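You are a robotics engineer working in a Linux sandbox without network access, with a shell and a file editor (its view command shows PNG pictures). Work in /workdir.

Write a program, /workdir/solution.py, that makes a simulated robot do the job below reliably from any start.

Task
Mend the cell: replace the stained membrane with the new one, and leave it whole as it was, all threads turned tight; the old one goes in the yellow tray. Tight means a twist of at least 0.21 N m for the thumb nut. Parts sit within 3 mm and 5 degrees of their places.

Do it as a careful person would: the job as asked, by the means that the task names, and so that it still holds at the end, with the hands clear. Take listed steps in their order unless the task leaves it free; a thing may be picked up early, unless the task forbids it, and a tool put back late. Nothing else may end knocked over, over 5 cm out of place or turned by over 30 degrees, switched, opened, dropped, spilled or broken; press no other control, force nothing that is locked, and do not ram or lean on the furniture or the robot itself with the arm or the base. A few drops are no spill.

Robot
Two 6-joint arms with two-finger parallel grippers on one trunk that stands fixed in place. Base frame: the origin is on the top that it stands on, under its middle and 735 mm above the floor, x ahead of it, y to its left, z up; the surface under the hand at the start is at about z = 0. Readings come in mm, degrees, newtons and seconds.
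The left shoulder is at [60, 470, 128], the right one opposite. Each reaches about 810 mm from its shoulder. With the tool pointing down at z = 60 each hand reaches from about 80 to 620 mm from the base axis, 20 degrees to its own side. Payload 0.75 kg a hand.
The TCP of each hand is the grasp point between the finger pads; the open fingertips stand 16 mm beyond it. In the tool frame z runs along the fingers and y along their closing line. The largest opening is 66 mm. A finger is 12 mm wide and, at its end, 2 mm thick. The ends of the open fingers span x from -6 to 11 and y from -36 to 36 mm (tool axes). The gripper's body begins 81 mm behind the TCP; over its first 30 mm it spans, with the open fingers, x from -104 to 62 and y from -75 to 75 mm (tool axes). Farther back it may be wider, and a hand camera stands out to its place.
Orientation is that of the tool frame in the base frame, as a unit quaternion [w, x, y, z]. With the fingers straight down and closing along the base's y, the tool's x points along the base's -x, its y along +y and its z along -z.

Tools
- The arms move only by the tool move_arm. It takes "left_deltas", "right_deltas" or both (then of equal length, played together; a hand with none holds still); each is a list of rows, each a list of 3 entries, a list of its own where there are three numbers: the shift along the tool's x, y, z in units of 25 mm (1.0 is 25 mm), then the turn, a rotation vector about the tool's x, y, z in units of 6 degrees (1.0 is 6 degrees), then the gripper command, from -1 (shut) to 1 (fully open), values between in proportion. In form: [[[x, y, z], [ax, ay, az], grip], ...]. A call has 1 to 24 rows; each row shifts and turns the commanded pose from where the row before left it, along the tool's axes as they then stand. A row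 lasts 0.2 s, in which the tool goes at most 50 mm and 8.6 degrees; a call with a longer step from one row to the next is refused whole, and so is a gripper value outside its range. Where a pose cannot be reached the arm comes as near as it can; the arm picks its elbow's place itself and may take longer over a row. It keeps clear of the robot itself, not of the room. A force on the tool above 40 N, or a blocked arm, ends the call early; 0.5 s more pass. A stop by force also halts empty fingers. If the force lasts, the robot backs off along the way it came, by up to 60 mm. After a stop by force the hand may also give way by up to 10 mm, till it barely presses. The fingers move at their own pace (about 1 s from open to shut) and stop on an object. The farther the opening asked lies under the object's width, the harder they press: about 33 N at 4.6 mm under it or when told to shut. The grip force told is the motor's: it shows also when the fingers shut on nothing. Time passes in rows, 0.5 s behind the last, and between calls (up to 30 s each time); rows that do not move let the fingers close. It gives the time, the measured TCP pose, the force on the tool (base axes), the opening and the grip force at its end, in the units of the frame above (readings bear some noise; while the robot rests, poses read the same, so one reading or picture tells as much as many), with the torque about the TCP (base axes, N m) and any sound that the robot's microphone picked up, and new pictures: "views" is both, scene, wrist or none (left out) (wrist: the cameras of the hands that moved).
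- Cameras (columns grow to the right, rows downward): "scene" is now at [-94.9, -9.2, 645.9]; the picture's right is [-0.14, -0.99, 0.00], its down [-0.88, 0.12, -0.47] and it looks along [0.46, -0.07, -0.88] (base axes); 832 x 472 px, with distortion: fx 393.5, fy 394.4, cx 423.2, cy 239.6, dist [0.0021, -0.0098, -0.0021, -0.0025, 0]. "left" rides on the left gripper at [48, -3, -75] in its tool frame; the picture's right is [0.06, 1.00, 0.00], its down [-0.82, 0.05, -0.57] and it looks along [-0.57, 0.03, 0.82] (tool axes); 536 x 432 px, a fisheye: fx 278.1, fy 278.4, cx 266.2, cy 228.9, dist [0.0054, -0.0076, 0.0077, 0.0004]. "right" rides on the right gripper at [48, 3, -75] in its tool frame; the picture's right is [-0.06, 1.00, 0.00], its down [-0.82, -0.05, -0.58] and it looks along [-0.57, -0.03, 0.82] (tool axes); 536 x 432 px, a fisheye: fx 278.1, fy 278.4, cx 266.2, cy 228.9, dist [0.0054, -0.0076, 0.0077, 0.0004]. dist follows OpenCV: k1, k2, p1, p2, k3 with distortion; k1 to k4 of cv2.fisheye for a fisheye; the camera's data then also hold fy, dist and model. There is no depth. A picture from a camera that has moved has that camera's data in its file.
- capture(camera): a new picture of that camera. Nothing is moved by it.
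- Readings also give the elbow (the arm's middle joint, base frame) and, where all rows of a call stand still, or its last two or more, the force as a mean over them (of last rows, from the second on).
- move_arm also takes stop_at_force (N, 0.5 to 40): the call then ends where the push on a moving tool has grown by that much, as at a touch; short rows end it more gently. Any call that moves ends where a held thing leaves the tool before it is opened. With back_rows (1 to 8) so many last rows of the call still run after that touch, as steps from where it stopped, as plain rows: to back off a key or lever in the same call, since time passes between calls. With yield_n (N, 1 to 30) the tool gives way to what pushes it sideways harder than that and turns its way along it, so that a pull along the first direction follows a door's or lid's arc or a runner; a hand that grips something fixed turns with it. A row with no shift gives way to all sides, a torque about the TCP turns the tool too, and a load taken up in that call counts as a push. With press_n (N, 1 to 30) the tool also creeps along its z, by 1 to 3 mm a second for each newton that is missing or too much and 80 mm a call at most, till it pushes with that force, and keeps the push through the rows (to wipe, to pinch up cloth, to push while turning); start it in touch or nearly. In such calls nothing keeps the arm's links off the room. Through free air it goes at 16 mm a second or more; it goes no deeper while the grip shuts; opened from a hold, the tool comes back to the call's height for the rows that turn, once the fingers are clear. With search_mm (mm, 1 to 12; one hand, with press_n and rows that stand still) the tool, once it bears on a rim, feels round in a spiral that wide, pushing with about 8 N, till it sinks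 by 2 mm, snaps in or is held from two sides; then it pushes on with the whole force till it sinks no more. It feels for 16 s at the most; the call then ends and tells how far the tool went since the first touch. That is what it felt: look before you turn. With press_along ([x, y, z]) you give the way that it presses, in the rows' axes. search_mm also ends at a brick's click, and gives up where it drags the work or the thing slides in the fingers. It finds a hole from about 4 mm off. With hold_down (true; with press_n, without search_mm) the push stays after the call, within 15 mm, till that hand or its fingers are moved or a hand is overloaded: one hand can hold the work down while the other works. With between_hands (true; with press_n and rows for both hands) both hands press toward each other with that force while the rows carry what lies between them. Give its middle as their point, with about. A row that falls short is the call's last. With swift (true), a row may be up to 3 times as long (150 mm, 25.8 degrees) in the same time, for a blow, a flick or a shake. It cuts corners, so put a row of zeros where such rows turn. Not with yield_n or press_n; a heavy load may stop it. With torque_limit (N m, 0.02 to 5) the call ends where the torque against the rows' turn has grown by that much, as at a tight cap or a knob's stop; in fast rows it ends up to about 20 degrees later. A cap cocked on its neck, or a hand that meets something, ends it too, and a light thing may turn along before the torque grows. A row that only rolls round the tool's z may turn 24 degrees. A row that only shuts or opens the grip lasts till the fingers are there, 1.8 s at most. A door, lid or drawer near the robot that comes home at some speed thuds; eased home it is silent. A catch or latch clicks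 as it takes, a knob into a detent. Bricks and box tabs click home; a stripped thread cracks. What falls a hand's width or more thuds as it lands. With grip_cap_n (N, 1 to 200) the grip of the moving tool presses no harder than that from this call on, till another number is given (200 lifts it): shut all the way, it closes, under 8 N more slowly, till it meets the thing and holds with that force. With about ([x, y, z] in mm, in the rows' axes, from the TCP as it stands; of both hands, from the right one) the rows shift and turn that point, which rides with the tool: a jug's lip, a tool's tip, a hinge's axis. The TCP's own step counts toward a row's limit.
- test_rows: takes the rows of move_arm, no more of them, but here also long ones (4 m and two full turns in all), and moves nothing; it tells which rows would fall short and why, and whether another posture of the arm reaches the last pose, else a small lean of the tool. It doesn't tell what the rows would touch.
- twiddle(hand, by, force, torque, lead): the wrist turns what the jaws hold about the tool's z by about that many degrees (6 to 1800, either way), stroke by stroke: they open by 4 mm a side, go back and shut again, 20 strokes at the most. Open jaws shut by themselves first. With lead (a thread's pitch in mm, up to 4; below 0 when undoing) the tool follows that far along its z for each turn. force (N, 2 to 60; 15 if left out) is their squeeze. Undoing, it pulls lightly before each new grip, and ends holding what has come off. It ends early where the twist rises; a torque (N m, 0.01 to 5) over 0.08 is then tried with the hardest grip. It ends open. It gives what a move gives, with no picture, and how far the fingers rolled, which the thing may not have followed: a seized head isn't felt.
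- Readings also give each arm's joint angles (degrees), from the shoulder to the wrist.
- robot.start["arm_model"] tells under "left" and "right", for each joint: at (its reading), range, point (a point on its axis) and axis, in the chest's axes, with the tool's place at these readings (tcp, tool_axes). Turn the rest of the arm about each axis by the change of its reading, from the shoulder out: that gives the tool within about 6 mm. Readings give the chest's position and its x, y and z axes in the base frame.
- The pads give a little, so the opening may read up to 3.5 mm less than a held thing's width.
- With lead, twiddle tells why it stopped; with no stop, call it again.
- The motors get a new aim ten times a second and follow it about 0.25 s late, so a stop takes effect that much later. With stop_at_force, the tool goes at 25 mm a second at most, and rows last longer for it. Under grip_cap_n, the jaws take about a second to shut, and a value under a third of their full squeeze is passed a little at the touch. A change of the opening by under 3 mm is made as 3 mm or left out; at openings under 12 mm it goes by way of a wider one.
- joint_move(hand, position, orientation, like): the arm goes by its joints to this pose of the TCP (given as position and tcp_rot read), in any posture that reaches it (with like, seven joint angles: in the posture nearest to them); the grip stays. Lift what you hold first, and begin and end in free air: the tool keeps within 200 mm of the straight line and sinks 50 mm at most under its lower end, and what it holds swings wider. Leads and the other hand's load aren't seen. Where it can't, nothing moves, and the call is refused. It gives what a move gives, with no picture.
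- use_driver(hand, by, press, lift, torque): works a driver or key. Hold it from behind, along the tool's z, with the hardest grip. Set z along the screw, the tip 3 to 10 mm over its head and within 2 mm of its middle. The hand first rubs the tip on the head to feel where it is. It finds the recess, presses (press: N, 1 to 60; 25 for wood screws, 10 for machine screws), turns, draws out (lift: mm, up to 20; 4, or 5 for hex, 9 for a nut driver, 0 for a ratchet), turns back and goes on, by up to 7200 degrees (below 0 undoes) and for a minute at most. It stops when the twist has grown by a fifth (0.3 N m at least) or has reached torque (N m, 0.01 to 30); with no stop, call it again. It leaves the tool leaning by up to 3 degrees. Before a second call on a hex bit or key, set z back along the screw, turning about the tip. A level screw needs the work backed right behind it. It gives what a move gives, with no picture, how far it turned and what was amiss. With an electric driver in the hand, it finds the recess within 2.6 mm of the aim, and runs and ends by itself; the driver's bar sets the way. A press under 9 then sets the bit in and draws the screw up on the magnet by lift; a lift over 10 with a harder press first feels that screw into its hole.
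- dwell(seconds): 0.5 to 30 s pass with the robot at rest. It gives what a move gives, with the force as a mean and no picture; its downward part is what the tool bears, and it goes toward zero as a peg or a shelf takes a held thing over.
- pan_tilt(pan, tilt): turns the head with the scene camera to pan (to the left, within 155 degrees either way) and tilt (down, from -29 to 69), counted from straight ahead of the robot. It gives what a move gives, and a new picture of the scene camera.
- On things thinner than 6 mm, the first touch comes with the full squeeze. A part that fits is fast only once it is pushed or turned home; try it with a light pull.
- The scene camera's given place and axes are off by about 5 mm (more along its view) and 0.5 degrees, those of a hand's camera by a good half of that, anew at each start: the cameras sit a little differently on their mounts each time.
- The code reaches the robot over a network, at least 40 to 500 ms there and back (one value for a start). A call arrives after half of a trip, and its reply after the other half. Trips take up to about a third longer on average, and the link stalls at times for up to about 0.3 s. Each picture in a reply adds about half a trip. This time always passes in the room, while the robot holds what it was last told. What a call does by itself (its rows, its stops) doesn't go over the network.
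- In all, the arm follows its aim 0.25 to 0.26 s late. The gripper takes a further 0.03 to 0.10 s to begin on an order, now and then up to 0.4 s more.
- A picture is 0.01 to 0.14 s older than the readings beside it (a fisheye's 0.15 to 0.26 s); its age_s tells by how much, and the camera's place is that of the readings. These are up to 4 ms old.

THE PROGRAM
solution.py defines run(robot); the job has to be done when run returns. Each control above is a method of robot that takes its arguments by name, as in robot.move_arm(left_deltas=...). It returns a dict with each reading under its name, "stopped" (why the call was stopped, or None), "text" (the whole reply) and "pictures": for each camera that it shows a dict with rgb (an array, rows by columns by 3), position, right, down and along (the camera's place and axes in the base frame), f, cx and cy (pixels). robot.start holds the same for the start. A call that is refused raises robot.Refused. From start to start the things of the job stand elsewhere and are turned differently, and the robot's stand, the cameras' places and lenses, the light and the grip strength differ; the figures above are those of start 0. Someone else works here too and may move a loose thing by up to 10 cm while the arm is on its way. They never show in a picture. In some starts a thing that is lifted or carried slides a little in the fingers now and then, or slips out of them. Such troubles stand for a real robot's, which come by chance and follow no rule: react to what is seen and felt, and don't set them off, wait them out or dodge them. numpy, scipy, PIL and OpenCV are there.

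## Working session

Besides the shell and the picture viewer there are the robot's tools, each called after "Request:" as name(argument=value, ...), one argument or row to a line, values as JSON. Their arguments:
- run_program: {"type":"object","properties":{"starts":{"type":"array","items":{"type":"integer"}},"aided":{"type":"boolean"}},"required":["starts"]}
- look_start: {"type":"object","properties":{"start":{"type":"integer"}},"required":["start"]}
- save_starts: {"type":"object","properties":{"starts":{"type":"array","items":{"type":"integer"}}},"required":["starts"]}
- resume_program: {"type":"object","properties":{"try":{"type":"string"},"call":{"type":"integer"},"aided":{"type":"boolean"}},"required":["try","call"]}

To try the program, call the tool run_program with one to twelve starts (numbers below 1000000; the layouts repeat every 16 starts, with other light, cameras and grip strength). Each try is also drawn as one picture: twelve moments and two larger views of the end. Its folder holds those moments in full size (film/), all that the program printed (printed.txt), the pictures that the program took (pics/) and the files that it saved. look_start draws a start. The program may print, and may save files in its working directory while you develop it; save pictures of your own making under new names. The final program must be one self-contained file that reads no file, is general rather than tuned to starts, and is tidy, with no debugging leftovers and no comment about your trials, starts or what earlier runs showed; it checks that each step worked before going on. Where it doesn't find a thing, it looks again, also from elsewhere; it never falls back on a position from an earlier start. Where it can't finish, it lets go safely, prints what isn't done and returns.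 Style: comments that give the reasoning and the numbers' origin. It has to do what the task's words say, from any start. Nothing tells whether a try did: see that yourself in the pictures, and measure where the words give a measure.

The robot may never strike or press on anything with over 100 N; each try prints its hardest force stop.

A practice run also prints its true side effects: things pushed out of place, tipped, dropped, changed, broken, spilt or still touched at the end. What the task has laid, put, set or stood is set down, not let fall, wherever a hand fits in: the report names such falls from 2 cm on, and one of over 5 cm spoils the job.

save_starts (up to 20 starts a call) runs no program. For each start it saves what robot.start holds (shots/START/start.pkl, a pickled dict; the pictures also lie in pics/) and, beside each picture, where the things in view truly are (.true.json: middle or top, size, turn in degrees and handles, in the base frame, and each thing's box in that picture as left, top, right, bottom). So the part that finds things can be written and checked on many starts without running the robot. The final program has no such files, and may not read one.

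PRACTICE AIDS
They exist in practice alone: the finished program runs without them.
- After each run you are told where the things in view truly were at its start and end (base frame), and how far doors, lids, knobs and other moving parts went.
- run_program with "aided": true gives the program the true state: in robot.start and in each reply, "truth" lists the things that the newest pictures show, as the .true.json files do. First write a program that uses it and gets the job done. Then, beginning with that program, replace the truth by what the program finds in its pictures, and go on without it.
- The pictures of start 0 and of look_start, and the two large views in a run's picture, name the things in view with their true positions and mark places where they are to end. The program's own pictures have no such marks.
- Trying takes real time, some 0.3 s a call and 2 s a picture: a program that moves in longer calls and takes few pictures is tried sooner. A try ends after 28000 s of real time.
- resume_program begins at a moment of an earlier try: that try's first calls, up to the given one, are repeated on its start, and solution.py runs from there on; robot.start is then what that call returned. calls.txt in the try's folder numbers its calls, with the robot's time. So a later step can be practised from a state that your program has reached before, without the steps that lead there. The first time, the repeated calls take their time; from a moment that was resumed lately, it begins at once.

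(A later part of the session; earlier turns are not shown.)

```bash
cd /workdir; cut -c1-200 $(ls -d runs/* | tail -1)/printed.txt
```

```text
[81 154]   spot thumb nut 0.70 (0.13) [196.8  66.2   0.2] yaw 0.0 z 0 true [198.0, 66.0] z0.0 yaw -85.0 tilt 0
[81 154]   look thing OK q 0.88 n 50 chi 0 [0.6 0.  0. ] [0.  0.1 0. ] [196.8  65.6   0. ]
[83 157]   look thing OK q 0.87 n 50 chi 0 [-0.1 -0.1 -0.1] [-0.  -0.1  0. ] [196.8  65.6  -0.1]
[85 159]   look thing OK q 0.77 n 50 chi 0 [ 0.1 -0.1 -0.3] [-0.1 -0.1 -0. ] [196.7  65.6  -0.2]
[89 169]   settle True 3 err [ 0.5 -0.7  0. ] [-0.2  0.   0.1] trim [-3.2  2.1  7.3] [ 1.1  0.7 -0. ]
[90 170]   jaws 0 -> 26.8 32.8 at [196.  65.  23.] F [-2.1 -5.3 -0.2] Mz -0.01
[92 172]   measure thumb nut OK q 0.75 m 0.69 [ 0.2  0.2 -0.4] [-0.3 -0.2 -0. ] at [196.2  66.2  36.2] true [197.0, 66.0] z37.0 yaw -85.0 tilt 0
[94 176]   measure thumb nut OK q 0.78 m 0.69 [-0.  -0.  -0.1] [ 0.  0. -0.] at [306.9 -40.2 105.3] true [308.0, -40.0] z105.0 yaw -86.0 tilt 0
[94 176]   look cell OK q 0.77 n 47 chi 2 [-0.1  0.1 -0.6] [-0. -0. -0.] [308.7 -65.3  -0.5]
[102 198]   settle False 6 err [-0.4  0.3  1.9] [ 0.2 -0.1  0.1] trim [-1.9  1.2  4.9] [0.9 0.3 0.1]
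[103 198]    TRUE [311.0, -14.0, 106.0] [97.0, 115.0] yaw -85.0 tilt 0
[104 201] on [-0.   0.3 92.6] [ 0.2  0.1 -0. ] [-2.3 -3.4 -3.8]
[105 204] on [ 0.8 -0.  92.2] [-0.  -0.1 -0. ] [2.1 4.3 2. ]
[106 204]    TRUE [310.0, -13.0, 101.0] [92.0, 109.0] yaw -84.0 tilt 0
[107 205]   roll -68 -> -96.1 at [308.6 -13.1 115.8] F [1.1 3.9 2.2] Mz -0.04 open 26.6
[108 206]   roll -69 -> -165.2 at [308.5 -13.3 115.8] F [3.9 8.6 5.4] Mz -0.05 open 26.6
[109 206]    TRUE [310.0, -13.0, 101.0] [92.0, 110.0] yaw 53.0 tilt 1
[110 208]   roll 55 -> -111.4 at [308.5 -13.5 115.6] F [ 0.9 -0.4  1.1] Mz 0.09 open 26.6
[111 209]   roll 55 -> -56.3 at [308.5 -13.4 115.4] F [1.4 3.6 2.8] Mz 0.1 open 26.8
[112 210]   roll 55 -> -1.5 at [308.6 -13.4 115.2] F [-0.4  0.  -0.3] Mz 0.11 open 26.8
[113 211]   roll 55 -> 53.6 at [308.6 -13.5 115.1] F [-0.8 -1.5 -1.7] Mz 0.1 open 26.8
[114 212]   roll 55 -> 109.0 at [308.6 -13.6 114.9] F [1.4 3.2 2.2] Mz 0.12 open 26.8
[115 213]   roll 55 -> 163.5 at [308.5 -13.6 114.7] F [0.5 2.3 2.4] Mz 0.1 open 26.8
[116 213]    TRUE [310.0, -13.0, 100.0] [91.0, 108.0] yaw 85.0 tilt 0
[117 215] pull 0.33176912185288643 [ -6.4 -13.4 -22.4]
[118 215]    TRUE [310.0, -13.0, 100.0] [91.0, 108.0] yaw 85.0 tilt 0
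[120 217]   jaws 40 -> 39.6 0.1 at [309.1 -11.7 114.1] F [ 7.2 13.1  2.5] Mz 0.09
[121 220]   roll -329 -> -164.0 at [309.  -13.1 113.1] F [ 1.3  2.9 -2.1] Mz -0.11 open 39.6
[122 222]   jaws 0 -> 26.6 33.3 at [308.9 -13.2 113.2] F [4.2 8.1 0.5] Mz -0.02
[123 225]   roll 330 -> 165.2 at [308.7 -13.  112. ] F [ 2.7  2.3 -0.3] Mz 0.11 open 26.8
[124 225]    TRUE [310.0, -13.0, 99.0] [90.0, 107.0] yaw 115.0 tilt 0
[125 226]   jaws 40 -> 39.6 0.1 at [308.8 -13.  112.1] F [ 2.6  6.  -1.3] Mz 0.1
[126 230]   roll -330 -> -164.1 at [308.9 -12.8 112.5] F [ 0.5  1.4 -2.4] Mz -0.06 open 39.6
[127 231]   jaws 0 -> 26.4 33.1 at [309.1 -13.1 112.8] F [ 3.4  7.8 -0.5] Mz -0.11
[128 235]   roll 330 -> 164.6 at [308.7 -13.  111.6] F [ 0.9  3.5 -1.3] Mz 0.1 open 26.4
[129 235]    TRUE [310.0, -13.0, 97.0] [89.0, 106.0] yaw 146.0 tilt 0
[130 236]   jaws 40 -> 40.4 0.1 at [309.  -12.5 111.2] F [ 3.7  5.2 -1.6] Mz 0.08
[131 240]   roll -330 -> -164.9 at [308.5 -13.7 111.7] F [-1.1 -0.5 -2.2] Mz -0.12 open 40.4
[132 241]   jaws 0 -> 26.4 32.9 at [308.9 -13.4 111.8] F [1.8 3.1 0.1] Mz 0.0
[133 245]   roll 330 -> 164.5 at [308.7 -13.1 110.6] F [-3.8 -5.7  0.5] Mz 0.16 open 26.4
[134 245]    TRUE [310.0, -13.0, 96.0] [88.0, 105.0] yaw 177.0 tilt 0
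[135 246]   jaws 40 -> 40.4 0.0 at [308.9 -12.7 110.7] F [ 3.3  3.8 -0.1] Mz 0.09
[136 250]   roll -330 -> -164.4 at [309.  -12.4 111.2] F [1.7 4.4 0.1] Mz -0.09 open 40.4
[137 251]   jaws 0 -> 26.8 33.3 at [309.  -13.2 111.1] F [-0.8 -0.9 -0.2] Mz -0.14
[139 266]   roll 330 -> 164.7 at [308.7 -13.2 110.3] F [-0.2 -0.7  0.7] Mz 0.12 open 26.8
[140 268]   jaws 40 -> 39.6 0.1 at [308.9 -12.9 110.4] F [ 2.3  4.  -0.3] Mz 0.1
[141 271]   roll -330 -> -164.1 at [308.6 -12.4 111.5] F [1.5 3.9 0.2] Mz -0.09 open 39.6
[142 273]   jaws 0 -> 26.4 32.5 at [309.  -13.1 111.6] F [-0.7 -1.6  0.4] Mz -0.08
[144 288]   roll 330 -> 164.8 at [308.6 -12.7 110.3] F [-0.6 -0.5 -0.1] Mz 0.12 open 26.4
[145 289]   jaws 40 -> 40.4 0.0 at [309.2 -12.1 110.6] F [ 7.3 11.8  1.8] Mz 0.12
[146 292]   roll -330 -> -164.3 at [308.3 -12.9 111.6] F [-0.5 -1.7 -2.8] Mz -0.06 open 40.4
[147 294]   jaws 0 -> 26.4 33.3 at [308.9 -13.2 111.3] F [2.1 3.7 0.3] Mz -0.04
[149 307] STOPPED stopped in row 9 (right hand): the torque grew by the amount asked; the commanded pose is now the measured one
[149 307]   roll 330 -> 52.5 at [308.2 -13.4 110.6] F [ 5.2 11.1  5.7] Mz -0.3 open 26.4
[150 307]    TRUE [310.0, -13.0, 93.0] [85.0, 102.0] yaw 21.0 tilt 0
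[151 308]   jaws 40 -> 40.4 0.0 at [308.5 -13.1 109.9] F [3.7 5.9 1.6] Mz -0.09
[152 311]   roll -217 -> -164.6 at [308.4 -13.6 109.9] F [-1.2  0.5  0. ] Mz -0.07 open 40.4
[153 312]   jaws 0 -> 26.4 32.8 at [308.4 -14.  109.8] F [-2.9 -5.3 -1. ] Mz -0.08
[154 313]   roll 3 -> -163.5 at [308.4 -14.  109.7] F [-1.1 -3.9 -0.6] Mz 0.32 open 26.4
[154 313]    cmd-read 1.73
[155 314]   roll 3 -> -160.4 at [308.3 -14.  109.7] F [-2.  -6.3  0.2] Mz 0.37 open 26.4
[155 314]    cmd-read 1.65
[156 315]   roll 3 -> -157.5 at [308.3 -13.9 109.7] F [2.1 2.9 0.6] Mz 0.45 open 26.4
[156 315]    cmd-read 1.75
[157 315]    TRUE [310.0, -13.0, 93.0] [85.0, 102.0] yaw 14.0 tilt 0
[158 316]   roll 3 -> -154.5 at [308.3 -13.9 109.7] F [1.9 4.1 1.2] Mz 0.47 open 26.4
[158 316]    cmd-read 1.71
[159 317]   roll 3 -> -151.6 at [308.3 -13.9 109.8] F [2.9 3.  1.9] Mz 0.55 open 26.4
[159 317]    cmd-read 1.84
[160 318]   roll 3 -> -148.5 at [307.9 -14.  109.7] F [-1.5 -3.   0.6] Mz 0.49 open 26.4
[160 318]    cmd-read 1.72
[161 318]    TRUE [310.0, -13.0, 93.0] [85.0, 102.0] yaw 7.0 tilt 0
[162 319]   roll 3 -> -145.5 at [307.7 -14.1 109.8] F [-2.9 -7.3  0.4] Mz 0.47 open 26.4
[162 319]    cmd-read 1.77
[163 320]   roll 3 -> -142.6 at [307.4 -14.2 109.8] F [-2.8 -8.  -0.1] Mz 0.47 open 26.4
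[163 320]    cmd-read 1.83
[164 321]   roll 3 -> -139.4 at [306.8 -14.1 109.8] F [-3.9 -7.2  0.5] Mz 0.45 open 26.4
[164 321]    cmd-read 1.79
[165 321]    TRUE [310.0, -13.0, 93.0] [85.0, 102.0] yaw 6.0 tilt 0
[166 322]   roll 3 -> -136.6 at [306.6 -14.1 109.8] F [-3.6 -8.3  0.5] Mz 0.54 open 26.4
[166 322]    cmd-read 2.00
[167 323]   roll 3 -> -133.6 at [306.3 -14.  110. ] F [ -4.5 -11.1   0.7] Mz 0.58 open 26.4
[167 323]    cmd-read 1.99
[168 324]   roll 3 -> -130.9 at [306.8 -13.8 110.1] F [2.5 2.4 1.8] Mz 0.6 open 26.6
[168 324]    cmd-read 2.22
[169 324]    TRUE [310.0, -13.0, 93.0] [85.0, 102.0] yaw 5.0 tilt 0
[170 325]   roll 3 -> -127.9 at [306.6 -13.8 110. ] F [ -5.3 -10.6   0.1] Mz 0.62 open 26.6
[170 325]    cmd-read 2.34
[171 326]   roll 3 -> -124.8 at [306.1 -13.7 110.1] F [-3.1 -6.8  0.4] Mz 0.56 open 26.8
[171 326]    cmd-read 2.24
[172 327]   roll 3 -> -121.5 at [306.6 -13.5 110.1] F [-1.5 -4.  -1.5] Mz 0.55 open 26.8
[172 327]    cmd-read 1.92
[173 327]    TRUE [310.0, -13.0, 93.0] [85.0, 102.0] yaw 2.0 tilt 0
[174 328]   roll 3 -> -118.4 at [306.6 -13.6 109.9] F [-1.2 -4.4 -0.4] Mz 0.46 open 26.8
[174 328]    cmd-read 1.82
[175 329]   roll 3 -> -115.5 at [306.5 -13.5 109.9] F [-1.  -1.9  0. ] Mz 0.44 open 26.8
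[175 329]    cmd-read 1.95
[176 330]   roll 3 -> -112.4 at [306.4 -13.4 109.9] F [-2.8 -3.8 -0.1] Mz 0.38 open 26.8
[176 330]    cmd-read 1.86
[177 330]    TRUE [310.0, -13.0, 93.0] [85.0, 102.0] yaw 1.0 tilt 0
[178 331]   roll 3 -> -109.3 at [306.2 -13.2 110. ] F [-1.7 -3.6  0.4] Mz 0.4 open 26.4
[178 331]    cmd-read 1.76
[179 332]   roll 3 -> -106.4 at [306.3 -13.1 110. ] F [-1.5 -5.1  0.1] Mz 0.49 open 26.4
[179 332]    cmd-read 1.88
[180 334]   roll 12 -> -94.4 at [305.1 -12.2 110. ] F [0.8 2.8 0.8] Mz 0.46 open 26.4
[180 334]    cmd-read 2.05
[181 334]    TRUE [310.0, -13.0, 93.0] [85.0, 102.0] yaw 0.0 tilt 0
[182 337]   roll 12 -> -82.7 at [305.2 -11.2 110.2] F [3.8 8.  2. ] Mz 0.62 open 26.4
[182 337]    cmd-read 2.28
[183 339]   roll 12 -> -70.6 at [305.1  -9.8 110.1] F [-2.7 -3.  -0.5] Mz 0.5 open 26.8
[183 339]    cmd-read 2.27
[184 341]   roll 12 -> -58.3 at [306.7 -10.6 110. ] F [-0.1 -0.6  0.2] Mz 0.56 open 26.4
[184 341]    cmd-read 1.96
[185 341]    TRUE [310.0, -13.0, 93.0] [85.0, 102.0] yaw -2.0 tilt 0
[186 343]   roll 12 -> -46.5 at [307.7 -12.  109.9] F [5.9 9.6 4.2] Mz 0.44 open 26.4
[186 343]    cmd-read 1.94
[187 346]   roll 12 -> -34.7 at [308.7 -13.7 109.9] F [ 0.8 -0.6  0.3] Mz 0.58 open 26.4
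[187 346]    cmd-read 2.03
[188 348]   roll 12 -> -22.5 at [308.4 -16.3 110.2] F [-1.2 -3.   1.6] Mz 0.5 open 26.4
[188 348]    cmd-read 1.79
[189 348]    TRUE [310.0, -13.0, 93.0] [85.0, 102.0] yaw -3.0 tilt 0
[190 350]   roll 12 -> -10.6 at [306.9 -18.4 110. ] F [-0.3 -2.1  4.8] Mz 0.5 open 25.8
[190 350]    cmd-read 1.88
[191 352]   roll 12 -> 1.3 at [305.4 -19.1 110.1] F [2.7 3.1 9.5] Mz 0.53 open 25.0
[191 352]    cmd-read 1.95
[192 354]   roll 12 -> 13.1 at [303.4 -19.5 110. ] F [ -4.3 -10.7   2.8] Mz 0.67 open 24.4
[192 354]    cmd-read 2.26
[193 354]    TRUE [310.0, -13.0, 93.0] [85.0, 102.0] yaw -14.0 tilt 0
[194 356]   roll 12 -> 25.2 at [302.  -18.4 110. ] F [-4.2 -7.3  4.8] Mz 0.55 open 23.6
[194 356]    cmd-read 2.31
[195 359]   roll 12 -> 37.6 at [299.  -18.1 109.9] F [-2.  -2.8  6.7] Mz 0.41 open 21.2
[195 359]    cmd-read 2.17
[196 361]   roll 12 -> 50.3 at [295.9 -16.3 110.2] F [ -8.6 -10.7   4.3] Mz 0.18 open 17.4
[196 361]    cmd-read 1.74
[197 361]    TRUE [310.0, -13.0, 93.0] [85.0, 102.0] yaw -17.0 tilt 0
[198 364] STOPPED stopped in row 8 (right hand): the held thing left the tool; the commanded pose is now the measured one
[198 364] EXC ent call last):
  File "solution.py", line 1404, in run
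    if resume and 'experiment' in globals(): return experiment(job)
                                                    ~~~~~~~~~~^^^^^
  File "solution.py", line 1451, in experiment
    arm.roll(3 if k<20 else 12,step=1.5); say('   cmd-read %.2f'%np.degrees(gap(arm.reading,arm.command)[5]))
    ~~~~~~~~^^^^^^^^^^^^^^^^^^^^^^^^^^^^
  File "solution.py", line 1326, in <lambda>
    f=getattr(cls,name); setattr(cls,name,lambda s,*a,**k:g(f,s,*a,**k))
                                                          ~^^^^^^^^^^^^
  File "solution.py", line 1344, in _
    r=f(s,d,*a,**k); say('  roll %.0f -> %.1f'%(d,s.roll_at()),'at',s.where()[:3,3].round(1),'F',s.force,'Mz',s.moment[2],'open',s.opening); return r
  File "solution.py", line 781, in roll
    return self.play([shift(z=rise * k / n) @ self.command @ turn('z', degrees * k / n) for k in range(1, n + 1)], **options)
           ~~~~~~~~~^^^^^^^^^^^^^^^^^^^^^^^^^^^^^^^^^^^^^^^^^^^^^^^^^^^^^^^^^^^^^^^^^^^^^^^^^^^^^^^^^^^^^^^^^^^^^^^^^^^^^^^^^
  File "solution.py", line 1326, in <lambda>
    f=getattr(cls,name); setattr(cls,name,lambda s,*a,**k:g(f,s,*a,**k))
                                                          ~^^^^^^^^^^^^
  File "solution.py", line 1362, in _
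    r=f(s,poses,**k)
  File "solution.py", line 743, in play
    raise Trouble(stopped)
<run_path>.Trouble: stopped in row 8 (right hand): the held thing left the tool; the commanded pose is now the measured one
```

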